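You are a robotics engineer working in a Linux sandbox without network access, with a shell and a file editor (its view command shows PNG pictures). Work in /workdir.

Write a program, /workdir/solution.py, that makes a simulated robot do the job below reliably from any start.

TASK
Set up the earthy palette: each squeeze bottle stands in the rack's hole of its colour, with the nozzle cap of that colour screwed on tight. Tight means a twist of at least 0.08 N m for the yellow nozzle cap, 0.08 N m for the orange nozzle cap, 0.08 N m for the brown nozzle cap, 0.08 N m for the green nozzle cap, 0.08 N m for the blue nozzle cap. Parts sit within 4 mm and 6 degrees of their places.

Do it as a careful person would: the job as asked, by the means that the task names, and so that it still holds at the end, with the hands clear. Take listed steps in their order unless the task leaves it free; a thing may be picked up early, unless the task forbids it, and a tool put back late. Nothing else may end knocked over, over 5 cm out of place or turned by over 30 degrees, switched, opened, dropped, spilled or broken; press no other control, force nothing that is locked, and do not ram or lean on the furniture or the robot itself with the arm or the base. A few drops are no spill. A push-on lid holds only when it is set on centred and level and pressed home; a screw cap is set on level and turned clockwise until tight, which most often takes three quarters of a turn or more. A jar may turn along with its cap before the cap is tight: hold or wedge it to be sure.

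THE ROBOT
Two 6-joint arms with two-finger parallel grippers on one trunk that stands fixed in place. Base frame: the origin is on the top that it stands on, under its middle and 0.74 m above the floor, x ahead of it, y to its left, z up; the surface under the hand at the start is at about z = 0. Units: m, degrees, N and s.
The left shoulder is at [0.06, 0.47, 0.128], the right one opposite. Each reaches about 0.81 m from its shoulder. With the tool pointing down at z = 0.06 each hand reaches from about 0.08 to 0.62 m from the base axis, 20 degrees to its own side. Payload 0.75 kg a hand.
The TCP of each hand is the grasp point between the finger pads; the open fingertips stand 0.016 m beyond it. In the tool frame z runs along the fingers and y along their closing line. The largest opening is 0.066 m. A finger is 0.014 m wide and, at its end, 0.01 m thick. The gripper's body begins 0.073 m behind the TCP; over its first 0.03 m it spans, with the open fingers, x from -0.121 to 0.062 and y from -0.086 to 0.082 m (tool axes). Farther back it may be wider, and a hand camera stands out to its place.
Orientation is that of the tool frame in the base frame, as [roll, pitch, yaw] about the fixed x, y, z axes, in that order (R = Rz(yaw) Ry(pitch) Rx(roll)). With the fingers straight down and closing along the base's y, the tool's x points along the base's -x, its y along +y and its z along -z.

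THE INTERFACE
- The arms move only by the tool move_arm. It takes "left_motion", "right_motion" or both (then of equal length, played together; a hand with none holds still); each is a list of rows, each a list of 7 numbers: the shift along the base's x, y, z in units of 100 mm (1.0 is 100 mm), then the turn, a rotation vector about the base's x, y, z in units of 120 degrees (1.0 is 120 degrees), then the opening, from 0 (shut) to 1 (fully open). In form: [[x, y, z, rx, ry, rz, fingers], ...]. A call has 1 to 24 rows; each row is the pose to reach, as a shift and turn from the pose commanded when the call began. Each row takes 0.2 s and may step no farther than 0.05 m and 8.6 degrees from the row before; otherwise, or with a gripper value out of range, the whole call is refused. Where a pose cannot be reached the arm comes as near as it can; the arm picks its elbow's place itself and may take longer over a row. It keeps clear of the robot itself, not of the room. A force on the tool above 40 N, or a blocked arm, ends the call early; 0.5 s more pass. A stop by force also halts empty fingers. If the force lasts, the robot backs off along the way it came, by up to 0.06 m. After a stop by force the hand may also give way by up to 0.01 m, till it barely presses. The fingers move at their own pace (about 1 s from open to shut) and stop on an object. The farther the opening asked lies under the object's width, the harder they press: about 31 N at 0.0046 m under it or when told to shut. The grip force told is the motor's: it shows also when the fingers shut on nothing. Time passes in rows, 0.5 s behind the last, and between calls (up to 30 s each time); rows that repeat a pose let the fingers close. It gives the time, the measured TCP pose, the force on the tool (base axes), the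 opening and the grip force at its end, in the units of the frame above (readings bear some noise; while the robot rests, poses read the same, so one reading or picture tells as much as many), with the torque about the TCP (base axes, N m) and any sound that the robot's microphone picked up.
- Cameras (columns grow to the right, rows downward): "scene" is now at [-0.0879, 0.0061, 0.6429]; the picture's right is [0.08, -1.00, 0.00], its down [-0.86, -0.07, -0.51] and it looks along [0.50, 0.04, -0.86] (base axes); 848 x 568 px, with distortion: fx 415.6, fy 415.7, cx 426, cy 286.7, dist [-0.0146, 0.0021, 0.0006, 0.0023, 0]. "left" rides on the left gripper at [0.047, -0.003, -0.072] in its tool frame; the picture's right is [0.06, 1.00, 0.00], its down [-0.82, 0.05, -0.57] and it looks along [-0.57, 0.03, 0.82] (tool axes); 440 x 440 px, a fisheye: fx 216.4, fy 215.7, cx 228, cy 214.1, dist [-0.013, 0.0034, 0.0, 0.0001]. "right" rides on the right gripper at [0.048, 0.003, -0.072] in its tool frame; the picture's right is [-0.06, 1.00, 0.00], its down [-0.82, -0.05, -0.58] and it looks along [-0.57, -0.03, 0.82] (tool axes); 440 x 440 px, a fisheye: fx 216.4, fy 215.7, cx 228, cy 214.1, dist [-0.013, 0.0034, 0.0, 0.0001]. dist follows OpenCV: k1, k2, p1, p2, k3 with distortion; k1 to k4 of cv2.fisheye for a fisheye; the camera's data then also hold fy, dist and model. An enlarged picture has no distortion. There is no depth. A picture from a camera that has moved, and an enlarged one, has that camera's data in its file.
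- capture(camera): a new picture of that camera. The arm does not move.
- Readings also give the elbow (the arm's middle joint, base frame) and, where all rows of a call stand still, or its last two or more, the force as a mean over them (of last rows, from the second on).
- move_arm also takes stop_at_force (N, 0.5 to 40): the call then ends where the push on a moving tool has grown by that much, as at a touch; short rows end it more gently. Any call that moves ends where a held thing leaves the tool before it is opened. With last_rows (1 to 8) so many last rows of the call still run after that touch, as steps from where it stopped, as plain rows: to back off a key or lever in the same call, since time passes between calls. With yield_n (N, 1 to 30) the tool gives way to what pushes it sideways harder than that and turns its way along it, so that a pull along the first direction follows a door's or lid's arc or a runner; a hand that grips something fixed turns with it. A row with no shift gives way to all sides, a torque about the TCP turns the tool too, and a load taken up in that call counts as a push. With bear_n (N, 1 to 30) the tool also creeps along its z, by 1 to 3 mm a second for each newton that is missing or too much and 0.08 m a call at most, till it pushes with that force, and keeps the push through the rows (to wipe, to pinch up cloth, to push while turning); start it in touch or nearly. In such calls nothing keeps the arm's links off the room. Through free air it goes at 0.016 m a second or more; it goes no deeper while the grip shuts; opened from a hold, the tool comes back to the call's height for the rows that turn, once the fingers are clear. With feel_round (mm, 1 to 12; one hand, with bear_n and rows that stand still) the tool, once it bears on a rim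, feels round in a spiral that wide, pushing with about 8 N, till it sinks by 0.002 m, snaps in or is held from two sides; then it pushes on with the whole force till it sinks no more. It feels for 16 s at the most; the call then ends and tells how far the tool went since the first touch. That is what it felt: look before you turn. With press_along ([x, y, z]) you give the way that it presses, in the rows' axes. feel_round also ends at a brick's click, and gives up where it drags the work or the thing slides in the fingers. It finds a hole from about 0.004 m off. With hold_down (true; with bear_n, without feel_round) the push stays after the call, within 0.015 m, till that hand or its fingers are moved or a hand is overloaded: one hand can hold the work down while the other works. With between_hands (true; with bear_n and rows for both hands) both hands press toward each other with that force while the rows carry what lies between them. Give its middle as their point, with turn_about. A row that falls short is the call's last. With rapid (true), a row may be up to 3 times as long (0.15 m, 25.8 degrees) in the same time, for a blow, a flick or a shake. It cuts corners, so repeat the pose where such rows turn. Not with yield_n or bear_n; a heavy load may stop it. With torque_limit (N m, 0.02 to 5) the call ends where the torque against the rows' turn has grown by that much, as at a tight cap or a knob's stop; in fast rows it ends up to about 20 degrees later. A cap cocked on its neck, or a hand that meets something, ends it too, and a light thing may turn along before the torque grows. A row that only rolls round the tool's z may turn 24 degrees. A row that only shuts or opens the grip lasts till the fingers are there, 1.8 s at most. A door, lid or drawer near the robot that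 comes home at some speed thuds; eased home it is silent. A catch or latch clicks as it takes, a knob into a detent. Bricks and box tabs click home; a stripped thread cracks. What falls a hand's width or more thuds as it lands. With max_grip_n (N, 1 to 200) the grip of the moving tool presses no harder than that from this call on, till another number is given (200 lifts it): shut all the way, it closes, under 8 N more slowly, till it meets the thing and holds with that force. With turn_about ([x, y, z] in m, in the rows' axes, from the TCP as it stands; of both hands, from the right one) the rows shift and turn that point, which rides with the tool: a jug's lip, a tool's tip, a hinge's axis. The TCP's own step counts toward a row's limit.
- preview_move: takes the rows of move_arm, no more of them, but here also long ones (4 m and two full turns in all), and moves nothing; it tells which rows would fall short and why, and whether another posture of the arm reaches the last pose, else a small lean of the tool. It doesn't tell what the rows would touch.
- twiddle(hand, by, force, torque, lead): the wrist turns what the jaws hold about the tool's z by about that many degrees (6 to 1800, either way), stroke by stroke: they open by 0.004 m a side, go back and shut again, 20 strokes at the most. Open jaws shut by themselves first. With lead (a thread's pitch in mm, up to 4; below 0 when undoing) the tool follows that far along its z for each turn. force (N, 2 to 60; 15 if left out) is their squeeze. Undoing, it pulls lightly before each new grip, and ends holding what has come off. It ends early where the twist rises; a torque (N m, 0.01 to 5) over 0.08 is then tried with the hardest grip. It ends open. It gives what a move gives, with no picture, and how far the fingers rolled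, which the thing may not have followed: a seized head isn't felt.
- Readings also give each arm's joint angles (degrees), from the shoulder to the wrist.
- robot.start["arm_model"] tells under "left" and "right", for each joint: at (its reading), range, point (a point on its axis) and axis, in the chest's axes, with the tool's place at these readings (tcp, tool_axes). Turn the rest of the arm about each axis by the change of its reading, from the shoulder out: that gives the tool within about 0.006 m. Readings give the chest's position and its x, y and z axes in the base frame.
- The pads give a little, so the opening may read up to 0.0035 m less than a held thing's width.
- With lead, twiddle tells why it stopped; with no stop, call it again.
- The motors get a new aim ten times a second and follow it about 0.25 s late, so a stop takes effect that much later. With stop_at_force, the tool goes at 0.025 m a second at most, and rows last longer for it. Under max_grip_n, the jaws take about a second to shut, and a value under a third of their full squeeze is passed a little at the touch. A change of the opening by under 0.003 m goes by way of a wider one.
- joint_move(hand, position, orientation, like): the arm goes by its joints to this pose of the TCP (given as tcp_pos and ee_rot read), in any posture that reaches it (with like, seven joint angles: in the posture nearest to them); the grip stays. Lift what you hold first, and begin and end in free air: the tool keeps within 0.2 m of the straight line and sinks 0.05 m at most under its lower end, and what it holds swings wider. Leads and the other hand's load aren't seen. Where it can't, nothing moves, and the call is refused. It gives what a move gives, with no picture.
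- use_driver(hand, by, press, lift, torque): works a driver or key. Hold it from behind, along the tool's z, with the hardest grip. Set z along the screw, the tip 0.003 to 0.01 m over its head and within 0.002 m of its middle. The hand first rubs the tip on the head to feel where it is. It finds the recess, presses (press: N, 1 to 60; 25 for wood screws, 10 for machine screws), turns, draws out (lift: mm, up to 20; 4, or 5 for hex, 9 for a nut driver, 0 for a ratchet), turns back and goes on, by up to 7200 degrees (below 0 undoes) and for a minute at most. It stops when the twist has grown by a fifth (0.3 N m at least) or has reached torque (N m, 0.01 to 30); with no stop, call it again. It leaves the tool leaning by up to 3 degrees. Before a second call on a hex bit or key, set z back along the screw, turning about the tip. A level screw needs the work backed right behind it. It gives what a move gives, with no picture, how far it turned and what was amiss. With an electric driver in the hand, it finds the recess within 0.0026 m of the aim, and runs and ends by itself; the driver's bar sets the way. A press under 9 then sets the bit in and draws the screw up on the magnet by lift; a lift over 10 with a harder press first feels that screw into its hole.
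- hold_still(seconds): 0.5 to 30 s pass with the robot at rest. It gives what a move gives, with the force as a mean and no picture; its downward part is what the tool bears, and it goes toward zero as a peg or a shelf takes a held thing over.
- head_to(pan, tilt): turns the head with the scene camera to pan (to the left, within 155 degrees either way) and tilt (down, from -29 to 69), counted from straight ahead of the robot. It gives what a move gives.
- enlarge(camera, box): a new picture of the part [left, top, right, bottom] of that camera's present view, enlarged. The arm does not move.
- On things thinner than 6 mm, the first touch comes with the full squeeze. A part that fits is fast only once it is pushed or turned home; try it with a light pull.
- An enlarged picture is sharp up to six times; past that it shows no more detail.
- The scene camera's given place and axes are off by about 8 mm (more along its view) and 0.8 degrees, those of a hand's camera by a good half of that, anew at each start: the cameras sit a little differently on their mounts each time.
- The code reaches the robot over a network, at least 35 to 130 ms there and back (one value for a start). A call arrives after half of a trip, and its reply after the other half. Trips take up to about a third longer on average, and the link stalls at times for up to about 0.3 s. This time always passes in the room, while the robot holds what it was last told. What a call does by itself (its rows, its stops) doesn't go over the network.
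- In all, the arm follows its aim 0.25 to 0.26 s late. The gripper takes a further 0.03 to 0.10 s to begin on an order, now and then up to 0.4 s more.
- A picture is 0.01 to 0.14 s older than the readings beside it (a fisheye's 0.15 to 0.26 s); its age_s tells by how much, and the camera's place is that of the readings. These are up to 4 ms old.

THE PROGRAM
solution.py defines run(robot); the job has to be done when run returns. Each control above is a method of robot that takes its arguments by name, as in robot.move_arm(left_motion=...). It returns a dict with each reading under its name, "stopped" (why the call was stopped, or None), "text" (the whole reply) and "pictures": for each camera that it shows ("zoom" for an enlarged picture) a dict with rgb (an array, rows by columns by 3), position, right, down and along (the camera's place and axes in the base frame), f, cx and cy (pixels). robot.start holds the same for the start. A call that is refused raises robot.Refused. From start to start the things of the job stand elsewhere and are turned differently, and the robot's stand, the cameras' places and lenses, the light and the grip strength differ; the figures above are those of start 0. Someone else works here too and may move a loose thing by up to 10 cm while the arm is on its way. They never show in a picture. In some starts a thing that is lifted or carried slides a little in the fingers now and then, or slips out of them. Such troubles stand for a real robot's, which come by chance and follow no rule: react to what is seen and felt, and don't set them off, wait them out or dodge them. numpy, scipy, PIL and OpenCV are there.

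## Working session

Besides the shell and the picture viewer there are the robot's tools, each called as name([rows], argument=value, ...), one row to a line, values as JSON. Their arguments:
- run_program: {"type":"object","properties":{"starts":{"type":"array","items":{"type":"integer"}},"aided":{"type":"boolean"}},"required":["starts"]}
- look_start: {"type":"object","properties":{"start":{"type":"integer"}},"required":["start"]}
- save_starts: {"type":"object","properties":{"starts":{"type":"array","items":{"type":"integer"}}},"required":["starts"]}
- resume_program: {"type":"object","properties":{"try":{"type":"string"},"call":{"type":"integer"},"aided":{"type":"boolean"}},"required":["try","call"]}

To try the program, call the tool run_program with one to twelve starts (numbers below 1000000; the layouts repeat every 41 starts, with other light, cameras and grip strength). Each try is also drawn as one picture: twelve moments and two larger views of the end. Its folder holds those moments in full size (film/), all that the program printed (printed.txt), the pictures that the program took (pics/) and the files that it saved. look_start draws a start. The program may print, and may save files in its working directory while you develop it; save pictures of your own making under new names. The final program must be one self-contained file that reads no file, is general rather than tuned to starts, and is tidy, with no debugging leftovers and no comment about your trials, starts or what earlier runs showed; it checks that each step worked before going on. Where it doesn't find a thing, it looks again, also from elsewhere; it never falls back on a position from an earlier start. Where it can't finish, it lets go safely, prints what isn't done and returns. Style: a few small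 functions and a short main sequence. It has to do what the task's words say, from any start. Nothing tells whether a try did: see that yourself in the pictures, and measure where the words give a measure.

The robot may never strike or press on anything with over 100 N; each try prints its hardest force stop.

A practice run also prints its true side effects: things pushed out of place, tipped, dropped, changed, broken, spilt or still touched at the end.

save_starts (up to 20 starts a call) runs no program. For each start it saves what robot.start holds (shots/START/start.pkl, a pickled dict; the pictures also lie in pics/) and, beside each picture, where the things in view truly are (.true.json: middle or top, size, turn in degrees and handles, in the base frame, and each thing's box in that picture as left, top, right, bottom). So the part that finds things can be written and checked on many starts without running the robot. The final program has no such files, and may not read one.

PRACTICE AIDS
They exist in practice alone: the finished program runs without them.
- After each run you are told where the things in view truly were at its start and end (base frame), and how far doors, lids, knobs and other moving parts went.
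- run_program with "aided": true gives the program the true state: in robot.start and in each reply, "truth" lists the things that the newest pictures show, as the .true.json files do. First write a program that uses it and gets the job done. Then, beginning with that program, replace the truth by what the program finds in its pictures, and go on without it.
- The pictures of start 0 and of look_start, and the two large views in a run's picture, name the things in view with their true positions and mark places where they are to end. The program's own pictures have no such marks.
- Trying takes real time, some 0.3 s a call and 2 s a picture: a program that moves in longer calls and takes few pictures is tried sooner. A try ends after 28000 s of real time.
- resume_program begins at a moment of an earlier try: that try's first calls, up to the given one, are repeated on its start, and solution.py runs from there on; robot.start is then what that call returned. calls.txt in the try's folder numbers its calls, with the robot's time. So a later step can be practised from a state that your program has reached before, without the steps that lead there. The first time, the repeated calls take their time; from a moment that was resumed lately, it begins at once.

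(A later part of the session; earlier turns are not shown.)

```bash
cd /workdir; ls dev; wc -l dev/p?.py
```

```text
__pycache__
an1.py
an2.py
an3.py
an4.py
an5.py
an6.py
bench.py
build.py
cal13.pkl
cal15.pkl
cols.pkl
dbg.py
ed.py
exp1.py
fake.py
fitdims.py
harness.py
kin.py
main.py
mo.py
mo2.py
mo3.py
mont.py
p1.py
p2.py
p3.py
p4.py
p5.py
p6.py
p7.py
p8.py
p9.py
prof.py
reach.py
selfc.pkl
sn.py
sv.py
sv2.py
sv3.py
t1.py
t10.py
t11.py
t12.py
t13.py
t2.py
t3.py
t4.py
t5.py
t6.out
t6.py
t7.py
t8.py
t9.py
util.py
vis.py
x13.pkl
x15.pkl
  187 dev/p1.py
  169 dev/p2.py
   91 dev/p3.py
  173 dev/p4.py
  184 dev/p5.py
  121 dev/p6.py
  176 dev/p7.py
  201 dev/p8.py
   53 dev/p9.py
 1355 total
```

```bash
cd /workdir/dev; cat p1.py p2.py p3.py
```

```text
"""Set up the earthy palette: every bottle into its hole, then every cap screwed on tight.

Lengths are in metres, angles in degrees. A pose is a 4x4 matrix in the base frame; most
functions take stacks of them. A bottle's or cap's pose has its origin at the foot, z along the axis.
"""
import time
from collections import namedtuple
from functools import cached_property

import cv2
import numpy as np
from numpy.linalg import inv, norm
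from scipy.optimize import least_squares, linear_sum_assignment
from scipy.spatial.distance import cdist
from scipy.spatial.transform import Rotation

X, Y, Z = range(3)
UP = np.array([0.0, 0.0, 1.0])

COLOURS = ("yellow", "orange", "brown", "green", "blue")

# profile: corners as (height, radius); bore: the rim of the opening; painted: how many corners bear the colour;
# pinch: the height at which it is held; rests: the leans at which it stays put.
Shape = namedtuple("Shape", "name profile bore painted radius length pinch rests")
BOTTLE = Shape("bottle", ((0, 0.0175), (0.0025, 0.0198), (0.0733, 0.0198), (0.0871, 0.0102), (0.1026, 0.0102)),
               (0.1026, 0.0083), 4, 0.02, 0.102, 0.056, (0, 90))
CAP = Shape("cap", ((0, 0.0142), (0.0157, 0.0142), (0.0167, 0.013), (0.0167, 0.0071), (0.0459, 0.0015)),
            (0, 0.011), 5, 0.014, 0.046, 0.012, (0, 90, 113))
Thing = namedtuple("Thing", "colour shape")

BOARD = np.array([0.74, 0.31, 0.014])
RACK = np.array([0.33, 0.082, 0.034])
LEAFLET, LEAFLET_LEAN = np.array([0.42, 0.3]), 28
HOLES_X, HOLE_Y, HOLE_RADIUS, HOLE_DEPTH, LABEL_Y = 0.064 * np.arange(-2, 3), 0.007, 0.0207, 0.026, -0.029


class Setback(Exception):
    """A step did not work out; the scene has to be looked at anew."""


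# ---------------------------------------------------------------- geometry

def shift(x=0.0, y=0.0, z=0.0):
    offset = np.stack(np.broadcast_arrays(x, y, z), -1)
    pose = np.zeros(offset.shape[:-1] + (4, 4)) + np.eye(4)
    pose[..., :3, 3] = offset
    return pose


def turn(axis, angle):
    i, j, angle = (axis + 1) % 3, (axis + 2) % 3, np.radians(angle)
    pose = np.zeros(angle.shape + (4, 4)) + np.eye(4)
    pose[..., i, i] = pose[..., j, j] = np.cos(angle)
    pose[..., j, i], pose[..., i, j] = np.sin(angle), -np.sin(angle)
    return pose


def nudge(step):
    """The pose made of a shift and a rotation vector."""
    pose = shift(*step[:3])
    pose[:3, :3] = Rotation.from_rotvec(step[3:], degrees=True).as_matrix()
    return pose


def step_between(start, end):
    """Shift and rotation vector, in base axes, that lead from one pose to another."""
    rotation = Rotation.from_matrix(end[..., :3, :3] @ start[..., :3, :3].swapaxes(-1, -2))
    return np.concatenate([place(end) - place(start), rotation.as_rotvec(degrees=True)], -1)


def place(pose):
    return pose[..., :3, 3]


def carry(pose, points):
    return points @ pose[..., :3, :3].swapaxes(-1, -2) + pose[..., None, :3, 3]


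def unit(vectors):
    return vectors / (norm(vectors, axis=-1, keepdims=True) + 1e-12)


def heading(vector):
    return np.degrees(np.arctan2(vector[..., 1], vector[..., 0]))


def tilt_of(pose):
    return np.degrees(np.arccos(np.clip(pose[..., 2, 2], -1, 1)))


def lean_of(pose, yaw):
    """How far a pose's z axis leans towards a heading."""
    axis = (turn(Z, -yaw) @ pose)[..., :3, 2]
    return np.degrees(np.arctan2(axis[..., 0], axis[..., 2]))


def grid(*ranges):
    """Every combination of the values, as one flat array for each range."""
    return [values.ravel() for values in np.meshgrid(*ranges, indexing="ij")]


# ---------------------------------------------------------------- kinematics

SIDES = {"left": 1, "right": -1}
UPPER_ARM, FOREARM, HAND, PINCH, REACH = np.array([0.06, 0.0, 0.3]), 0.3, 0.1997, 0.008, 0.596
# Joints: waist, shoulder, elbow, forearm roll, wrist pitch, wrist twist.
LIMITS = np.array([[-130, -70, 31, -140, 15, -168], [130, 65, 170, 140, 120, 168]])
FRICTION = np.array([0.13, 1.0, 0.42, 0.16, 0.22, 0.17])  # how far each joint trails its command


def shoulder_of(side):
    return np.array([0.06, 0.47 * SIDES[side], 0.128])


def links(side, joints):
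    """Poses of the upper arm, the forearm and the tool."""
    waist, shoulder, elbow, roll, pitch, twist = np.moveaxis(joints, -1, 0)
    upper = shift(*shoulder_of(side)) @ turn(Z, waist) @ turn(Y, shoulder)
    fore = upper @ shift(*UPPER_ARM) @ turn(Y, elbow - 90)
    wrist = fore @ shift(FOREARM) @ turn(X, roll) @ turn(Y, pitch) @ turn(X, twist)
    return upper, fore, wrist @ turn(Y, 90) @ shift(z=HAND)


def tool_at(side, joints):
    return links(side, joints)[2]


def joints_for(side, tool):
    """Joint angles for a tool pose; NaN where it is out of reach."""
    wrist = place(tool @ shift(z=-HAND)) - shoulder_of(side)
    reach, upper, kink = norm(wrist, axis=-1), norm(UPPER_ARM), np.arctan2(UPPER_ARM[0], UPPER_ARM[2])
    with np.errstate(invalid="ignore"):
        opening = np.arccos((upper ** 2 + reach ** 2 - FOREARM ** 2) / (2 * upper * reach))
        shoulder = np.degrees(np.arccos(wrist[..., 2] / reach) - opening - kink)
        elbow = np.degrees(np.arccos((reach ** 2 - upper ** 2 - FOREARM ** 2) / (2 * upper * FOREARM)) + kink)
        rest = turn(Y, 90 - shoulder - elbow) @ turn(Z, -heading(wrist)) @ tool @ turn(Y, -90)
        hand = np.degrees([np.arctan2(rest[..., 1, 0], -rest[..., 2, 0]), np.arccos(rest[..., 0, 0]),
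                           np.arctan2(rest[..., 0, 1], rest[..., 0, 2])])
    return np.stack([heading(wrist), shoulder, elbow, *hand], -1)


def allowed(joints):
    return ((joints >= LIMITS[0]) & (joints <= LIMITS[1])).all(-1)


def within_reach(side, tool):
    """The pose drawn level towards the shoulder, if need be, until the arm reaches it."""
    wrist = place(tool @ shift(z=-HAND)) - shoulder_of(side)
    excess = norm(wrist[..., :2], axis=-1) - np.sqrt(np.maximum(REACH ** 2 - wrist[..., 2] ** 2, 0))
    return shift(*np.moveaxis(-unit(wrist[..., :2]), -1, 0) * np.maximum(excess, 0)) @ tool


def hand_pose(point, yaw, tilt=0.0):
    """The tool pinching at a point with its closing line level, leaning about that line."""
    return shift(*np.moveaxis(point, -1, 0)) @ turn(Z, yaw) @ turn(Y, np.add(tilt, 180)) @ shift(z=-PINCH)


def hand_balls(width):
    """The hand as balls (x, y, z, radius) in the tool frame."""
    balls = [(-0.088, 0, -0.113, 0.038), (-0.05, 0, -0.125, 0.025), (0.05, 0, -0.081, 0.018),
             (0, 0, -0.145, 0.04), (0, 0, -0.2, 0.045)]
    balls += [(x, y, -0.092, 0.026) for x in (-0.018, 0.012) for y in np.linspace(-0.064, 0.064, 5)]
    for z, half, radius in ((14, 7, 2), (9, 9, 3), (2, 12, 4.5), (-8, 15, 7), (-22, 20, 10), (-40, 26, 13), (-58, 30, 14)):
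        balls += [(x * (half - radius) / 1000, y * (width / 2 + radius / 1000), z / 1000, radius / 1000)
                  for x in (-1, 1) for y in (-1, 1)]
    return np.array(balls)


def thing_balls(shape):
    heights = np.arange(0.7 * shape.radius, shape.length, 0.009)
    return np.c_[np.outer(heights, UP), np.interp(heights, *np.transpose(shape.profile))]


def moved_balls(pose, balls):
    centres = carry(pose, balls[:, :3])
    return np.concatenate([centres, np.broadcast_to(balls[:, 3:], centres.shape[:-1] + (1,))], -1)


FINGERS = slice(15, None)
UPPER_BALLS = np.array([(0, 0, z, 0.04) for z in (0.18, 0.24, 0.3)] + [(*UPPER_ARM, 0.06)])
FORE_BALLS = np.array([(x, 0, 0, 0.05) for x in np.arange(0.05, FOREARM, 0.05)])


def arm_balls(side, joints, hand):
    return np.concatenate([moved_balls(*pair) for pair in zip(links(side, joints), (UPPER_BALLS, FORE_BALLS, hand))], -2)


# ---------------------------------------------------------------- pictures and edges

# Log ratios (red to green, green to blue), against grey: the five COLOURS, then grey things and wood.
TINTS = (((0.19, 0.7), (0.22, 1.0), (0.27, 1.4)), ((0.52, 0.5), (0.62, 0.75), (0.72, 1.15)),
         ((0.22, 0.08), (0.33, 0.22), (0.38, 0.42)), ((-0.2, 0.4), (-0.42, 0.62)), ((-0.12, -0.3), (-0.33, -0.52)),
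         ((0, 0), (0.05, 0.1)), ((0.13, 0.28), (0.17, 0.4)))
GREY, WOOD = 5, 6


class View:
    """A picture together with the pose and lens of its camera."""

    def __init__(self, picture, grey=(1, 1, 1)):
        self.rgb, self.grey = np.asarray(picture["rgb"], np.float32), np.float32(grey)
        self.tones = np.log(self.rgb + 10)
        self.pose = shift(*picture["position"])
        self.pose[:3, :3] = Rotation.from_matrix(np.array([picture[k] for k in ("right", "down", "along")]).T).as_matrix()
        self.focal = np.array([picture["f"], picture.get("fy", picture["f"])])
        self.centre = np.array([picture["cx"], picture["cy"]])
        self.size = np.array(self.rgb.shape[1::-1])
        self.fisheye, self.lens = picture.get("model") == "fisheye", picture.get("dist", np.zeros(4))
        self.given, self.reading = self.pose, None
        self.in_front = self.blockers = np.zeros((0, 4))  # balls that hide what is behind them

    def project(self, points, pose=None):
        local = carry(inv(self.pose if pose is None else pose), points)
        flat = local[..., :2] / np.maximum(local[..., 2:], 1e-3)
        square = (flat ** 2).sum(-1, keepdims=True)
        if self.fisheye:
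            angle = np.arctan(np.sqrt(square))
            flat = unit(flat) * angle * np.polyval([*self.lens[::-1], 1], angle ** 2)
        else:
            skew = np.array([self.lens[3], self.lens[2]])
            flat = flat * (np.polyval([self.lens[1], self.lens[0], 1], square) + 2 * (flat @ skew)[..., None]) + square * skew
        return flat * self.focal + self.centre

    @cached_property
    def paints(self):
        """For each pixel, the index in TINTS of the nearest colour."""
        tones = np.log(cv2.GaussianBlur(self.rgb, None, 0.6) * self.grey.mean() / self.grey + 6)
        warm, sallow = tones[..., 0] - tones[..., 1], tones[..., 1] - tones[..., 2]
        gaps = [np.min([4 * (warm - u) ** 2 + (sallow - v) ** 2 for u, v in tints], 0) for tints in TINTS]
        return np.argmin(gaps, 0).astype(np.uint8)

    def shows(self, index):
        return (self.paints == index).astype(np.float32)

    def erase(self, points):
        """Take no notice of the colours within the hull of some points."""
        cv2.fillConvexPoly(self.paints, cv2.convexHull(np.int32(self.project(points).round())), len(TINTS))

    def block(self, balls):
        """Reckon with these balls besides those that are always in front."""
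        self.blockers = np.vstack([self.in_front, balls])

    def sees(self, points):
        """Whether points lie in the picture and behind none of the blocking balls."""
        pixels, rays, balls = self.project(points), points - place(self.pose), self.blockers[:, :3] - place(self.pose)
        along = np.clip(unit(rays) @ balls.T, 0, norm(rays, axis=1)[:, None])
        hidden = norm(along[..., None] * unit(rays)[:, None] - balls, axis=-1) < self.blockers[:, 3] + 0.003
        lit = not self.fisheye or norm(pixels - self.centre, axis=1) < 0.48 * self.size[0]
        return ((pixels > 4) & (pixels < self.size - 5)).all(1) & ~hidden.any(1) & lit


def sample(image, pixels):
    """Image values at a 2-D array of pixel positions."""
    return cv2.remap(image, pixels.astype(np.float32), None, cv2.INTER_LINEAR, borderMode=cv2.BORDER_REPLICATE)


def find_edges(view, image, outline, reach):
    """The strongest edge across each outline point: its pixel, its normal and whether there is one."""
    pixels = view.project(outline[:, :3])
    along = unit(view.project(outline[:, :3] + 1e-4 * outline[:, 3:]) - pixels)
    across, steps = along[:, ::-1] * [1, -1], np.arange(-reach - 1.5, reach + 1.6, 0.5)
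    lines = pixels[:, None] + steps[:, None] * across[:, None]
    profile = sum(sample(image, lines + side * along[:, None]) for side in (-1, 0, 1)) / 3
    slope, steps = norm(profile[:, 4:] - profile[:, :-4], axis=-1), steps[2:-2]
    best = np.clip((slope * np.exp(-0.5 * (steps / reach) ** 2)).argmax(1), 1, len(steps) - 2)
    before, peak, after = (slope[np.arange(len(best)), best + k] for k in (-1, 0, 1))
    offset = steps[best] + 0.5 * np.clip((before - after) / (2 * (before - 2 * peak + after) - 1e-6), -1, 1)
    return pixels + offset[:, None] * across, across, (peak > 0.08) & (peak >= before) & (peak >= after)


Fit = namedtuple("Fit", "pose share weight")


def moved_outline(pose, outline):
    return np.c_[carry(pose, outline[:, :3]), outline[:, 3:] @ pose[:3, :3].T]


def fit_outline(view, outline, pose, spread, reaches, axes=None, image=None):
    """Move a pose until its outline lies on the picture's edges, searching ever fewer pixels to each side.

    The outline holds points and tangents in the thing's own frame, or is a function of the eye's place that gives them.
    spread is how far the pose may be off, along and about the axes. The fit's share is the part of the outline
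    that is matched; its weight is the inverse of the doubt that is left.
    """
    axes = pose if axes is None else axes
    start, step = inv(axes) @ pose, np.zeros(6)
    for reach in reaches:
        shown = outline(place(inv(pose) @ view.pose)) if callable(outline) else outline
        shown = shown[view.sees(carry(pose, shown[:, :3]))]
        if len(shown) < 20:
            return Fit(pose, 0.0, np.zeros((6, 6)))
        pixels, normals, found = find_edges(view, view.tones if image is None else image, moved_outline(pose, shown), reach)

        def misses(trial):
            return ((view.project(carry(axes @ nudge(trial * spread) @ start, shown[:, :3])) - pixels) * normals).sum(1)[found]

        scale = max(reach / 4, 0.5)
        result = least_squares(lambda trial: np.r_[np.arcsinh(3 * misses(trial) / scale) / 3, trial], step, max_nfev=15)
        step, pose = result.x, axes @ nudge(result.x * spread) @ start
    return Fit(pose, (np.abs(misses(step)) < reach / 2).sum() / len(shown), np.linalg.qr(result.jac)[1] / spread)


def rectangle(width, depth, x=0.0, y=0.0, pitch=0.008):
    """Points and tangents round a rectangle."""
    rows = [(x + t, y + side * depth / 2, 0, 1, 0, 0) for side in (-1, 1) for t in np.arange(pitch / 2, width, pitch) - width / 2]
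    rows += [(x + side * width / 2, y + t, 0, 0, 1, 0) for side in (-1, 1) for t in np.arange(pitch / 2, depth, pitch) - depth / 2]
    return np.array(rows)


def circle(radius, x=0.0, y=0.0, z=0.0, count=24):
    angle = np.arange(count) * 2 * np.pi / count
    cos, sin = np.cos(angle), np.sin(angle)
    return np.c_[x + radius * cos, y + radius * sin, z + 0 * cos, -sin, cos, 0 * cos]


RACK_OUTLINE = np.vstack([rectangle(*RACK[:2])] + [circle(HOLE_RADIUS, x, HOLE_Y) for x in HOLES_X]
                         + [rectangle(0.046, 0.018, x, LABEL_Y, 0.006) for x in HOLES_X])
BOARD_OUTLINE = rectangle(*BOARD[:2], pitch=0.01)
LEAFLET_OUTLINE = rectangle(*LEAFLET, y=LEAFLET[1] / 2)


def flatten(view, image, plane, half, cell):
    """The image as it lies on a plane, in a square about the plane's origin."""
    ticks = cell * np.arange(-round(half / cell), round(half / cell) + 1)
    x, y = np.meshgrid(ticks, ticks)
    return sample(image, view.project(carry(plane, np.stack([x, y, 0 * x], -1))))


def edge_field(image):
    """The direction of the edges at each pixel, as cosine and sine of twice its angle; zero where there are none."""
    down, right = np.gradient(cv2.GaussianBlur(image, None, 0.7), axis=(0, 1))
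    doubled = ((right + 1j * down) ** 2).sum(-1) / ((right ** 2 + down ** 2).sum(-1) + 0.004)
    return cv2.GaussianBlur(np.dstack([doubled.real, doubled.imag]).astype(np.float32), None, 0.8)


def search_plane(view, outline, plane, reach, yaws, cell=0.003):
    """The pose within a plane at which a flat outline lies best along the picture's edges."""
    half = round(norm(outline[:, :2], axis=1).max() / cell) + 1
    field = edge_field(flatten(view, view.tones, plane, reach + half * cell, cell))
    results = []
    for yaw in yaws:
        spots = np.round(carry(turn(Z, yaw), outline[:, :3]) / cell).astype(int) + half
        angles = 2 * np.radians(heading(outline[:, 3:]) + yaw + 90)
        template = np.zeros((2 * half + 1, 2 * half + 1, 2), np.float32)
        template[spots[:, 1], spots[:, 0]] = np.c_[np.cos(angles), np.sin(angles)]
        scores = cv2.matchTemplate(field, template, cv2.TM_CCORR)
        _, score, _, spot = cv2.minMaxLoc(scores)
        results.append((score, yaw, *((np.array(spot) - len(scores) // 2) * cell)))
    _, yaw, x, y = max(results)
    return plane @ shift(x, y) @ turn(Z, yaw)


FREE = np.array([0.02, 0.02, 0.02, 4, 4, 4])
FLAT = np.array([0.02, 0.02, 1e-5, 1e-3, 1e-3, 4])


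# ---------------------------------------------------------------- bottles and caps in pictures

def round_outline(shape, eye):
    """The rims and flanks of a bottle or cap that show as edges from a point of view."""
    heights, radii = np.transpose([(0, 0), *shape.profile, (shape.profile[-1][0], 0)])
    rise, flare = np.diff(heights), np.diff(radii)
    rows = [circle(shape.bore[1], z=shape.bore[0], count=40)] if abs(eye[2] - shape.bore[0]) > 0.4 * norm(eye[:2]) else []
    for corner in range(1, len(radii) - 1):
        rim = circle(radii[corner], z=heights[corner], count=int(4000 * radii[corner]))
        below, above = (rise[face] * (unit(rim[:, :2]) @ eye[:2] - radii[face]) > flare[face] * (eye[2] - heights[face])
                        for face in (corner - 1, corner))
        rows.append(rim[(below != above) | (below & (corner == shape.painted < len(shape.profile)))])
    for face in np.flatnonzero(rise):
        cos = (radii[face] + flare[face] / rise[face] * (eye[2] - heights[face])) / norm(eye[:2])
        for angle in np.radians(heading(eye)) + np.arccos(cos) * np.array([-1, 1]) if abs(cos) < 1 else ():
            start = np.array([radii[face] * np.cos(angle), radii[face] * np.sin(angle), heights[face]])
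            line = np.array([flare[face] * np.cos(angle), flare[face] * np.sin(angle), rise[face]])
            parts = np.linspace(0, 1, int(norm(np.cross(line, unit(eye - start))) / 0.0015) + 2)[1:-1, None]
            rows.append(np.c_[start + parts * line, unit(line) + 0 * parts])
    rows = np.vstack(rows)
    rays = rows[:, None, :3] + np.arange(0.002, 0.1, 0.002)[:, None] * unit(eye - rows[:, None, :3])
    inside = norm(rays[..., :2], axis=-1) < np.interp(rays[..., 2], heights[1:-1], radii[1:-1], 0, 0) - 0.0002
    return rows[~inside.any(1)]


def resting(shape, point, yaw, lean):
    """The pose of a thing that leans towards a heading and touches the level of a point with its middle above it."""
    heights, radii = np.transpose(shape.profile)
    angle = np.radians(lean)[..., None]
    height = (radii * np.abs(np.sin(angle)) - (heights - shape.length / 2) * np.cos(angle)).max(-1)
    return shift(*np.moveaxis(point, -1, 0)) @ shift(z=height) @ turn(Z, yaw) @ turn(Y, lean) @ shift(z=-shape.length / 2)


def middle_of(shape, pose):
    return place(pose @ shift(z=shape.length / 2))


def silhouette(shape, rings, tilt, size):
    """What to expect at each pixel: the colour, no background (less so on faces seen at a glance, which mirror), edges."""
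    mask, (rise, flare) = np.zeros((size, size, 3), np.float32), np.diff(shape.profile, axis=0).T
    facing = np.maximum(np.cos(np.arctan2(rise, -flare) - np.radians(tilt)), 0.4)
    for face in range(len(rise))[::1 if tilt < 90 else -1]:
        weights = (1, 1, -0.7 * facing[face] ** 2) if face + 1 < shape.painted else (0, 1, 0)
        cv2.fillConvexPoly(mask, cv2.convexHull(np.vstack(rings[face:face + 2])), weights, shift=4)
    if tilt < 35:
        cv2.fillConvexPoly(mask, rings[-1], (1, 1, 0), shift=4)
    return np.dstack([mask[..., 0], mask[..., 2], edge_field(mask[..., :2])])


def match_colour(view, thing, poses, reach, cell=0.001):
    """Slide the silhouette of each pose across the line of sight to where it suits the picture best.

    Gives, best first, (merit, share of the silhouette that has the colour, pose moved there).
    """
    shape, middle = thing.shape, middle_of(thing.shape, poses[0])
    ray = place(view.pose) - middle
    plane = shift(*middle) @ turn(Z, heading(ray)) @ turn(Y, np.degrees(np.arccos(unit(ray)[2])))
    rims = np.array([circle(radius, z=height)[:, :3] for height, radius in (*shape.profile, shape.bore)])
    rims = carry((inv(plane) @ poses)[:, None], rims)
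    rims = rims[..., :2] / np.maximum(1 - rims[..., 2:] / norm(ray), 0.3) / cell
    half, results = int(np.abs(rims).max()) + 3, []
    colour, background, tones = (flatten(view, image, plane, reach + half * cell, cell) for image in
                                 (view.shows(COLOURS.index(thing.colour)), view.shows(GREY) + view.shows(WOOD), view.tones))
    flat = np.dstack([colour, background, edge_field(tones)])
    for pose, rings in zip(poses, np.int32((rims + half) * 16)):
        template = silhouette(shape, rings, tilt_of(inv(plane) @ pose), 2 * half + 1)
        _, merit, _, (x, y) = cv2.minMaxLoc(cv2.matchTemplate(flat, template, cv2.TM_CCORR))
        share = (flat[y:y + len(template), x:x + len(template)] * template)[..., :2].sum() / template[..., 0].sum()
        results.append((merit, share, shift(*plane[:3, :2] @ (np.array([x, y]) + half - len(flat) // 2) * cell) @ pose))
    return sorted(results, key=lambda result: -result[0])


def fit_thing(view, thing, pose, spread, axes=np.eye(4)):
    """Refine the pose of a bottle or cap on its edges; spread is given along and about the axes, at its middle."""
    middle = middle_of(thing.shape, pose)
    millimetre = norm(view.project(middle + np.eye(3) / 1000) - view.project(middle[None])) / np.sqrt(2)
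    paint = cv2.GaussianBlur(view.shows(COLOURS.index(thing.colour)), None, 0.8)
    axes = shift(*(middle - place(axes))) @ axes
    for image, reaches in ((np.dstack([view.tones, paint]), (3, 2)), (view.tones, (1.2, 0.8))):
        fit = fit_outline(view, lambda eye: round_outline(thing.shape, eye), pose, np.array(spread),
                          [max(reach * millimetre, 2) for reach in reaches], axes, image)
        pose = fit.pose
    return fit


def slid_to_height(shape, pose, eye, height):
    """The pose moved along the line of sight until its middle is at a height."""
    ray = middle_of(shape, pose) - eye
    return shift(*(ray * ((height - eye[2]) / ray[2] - 1))) @ pose
```

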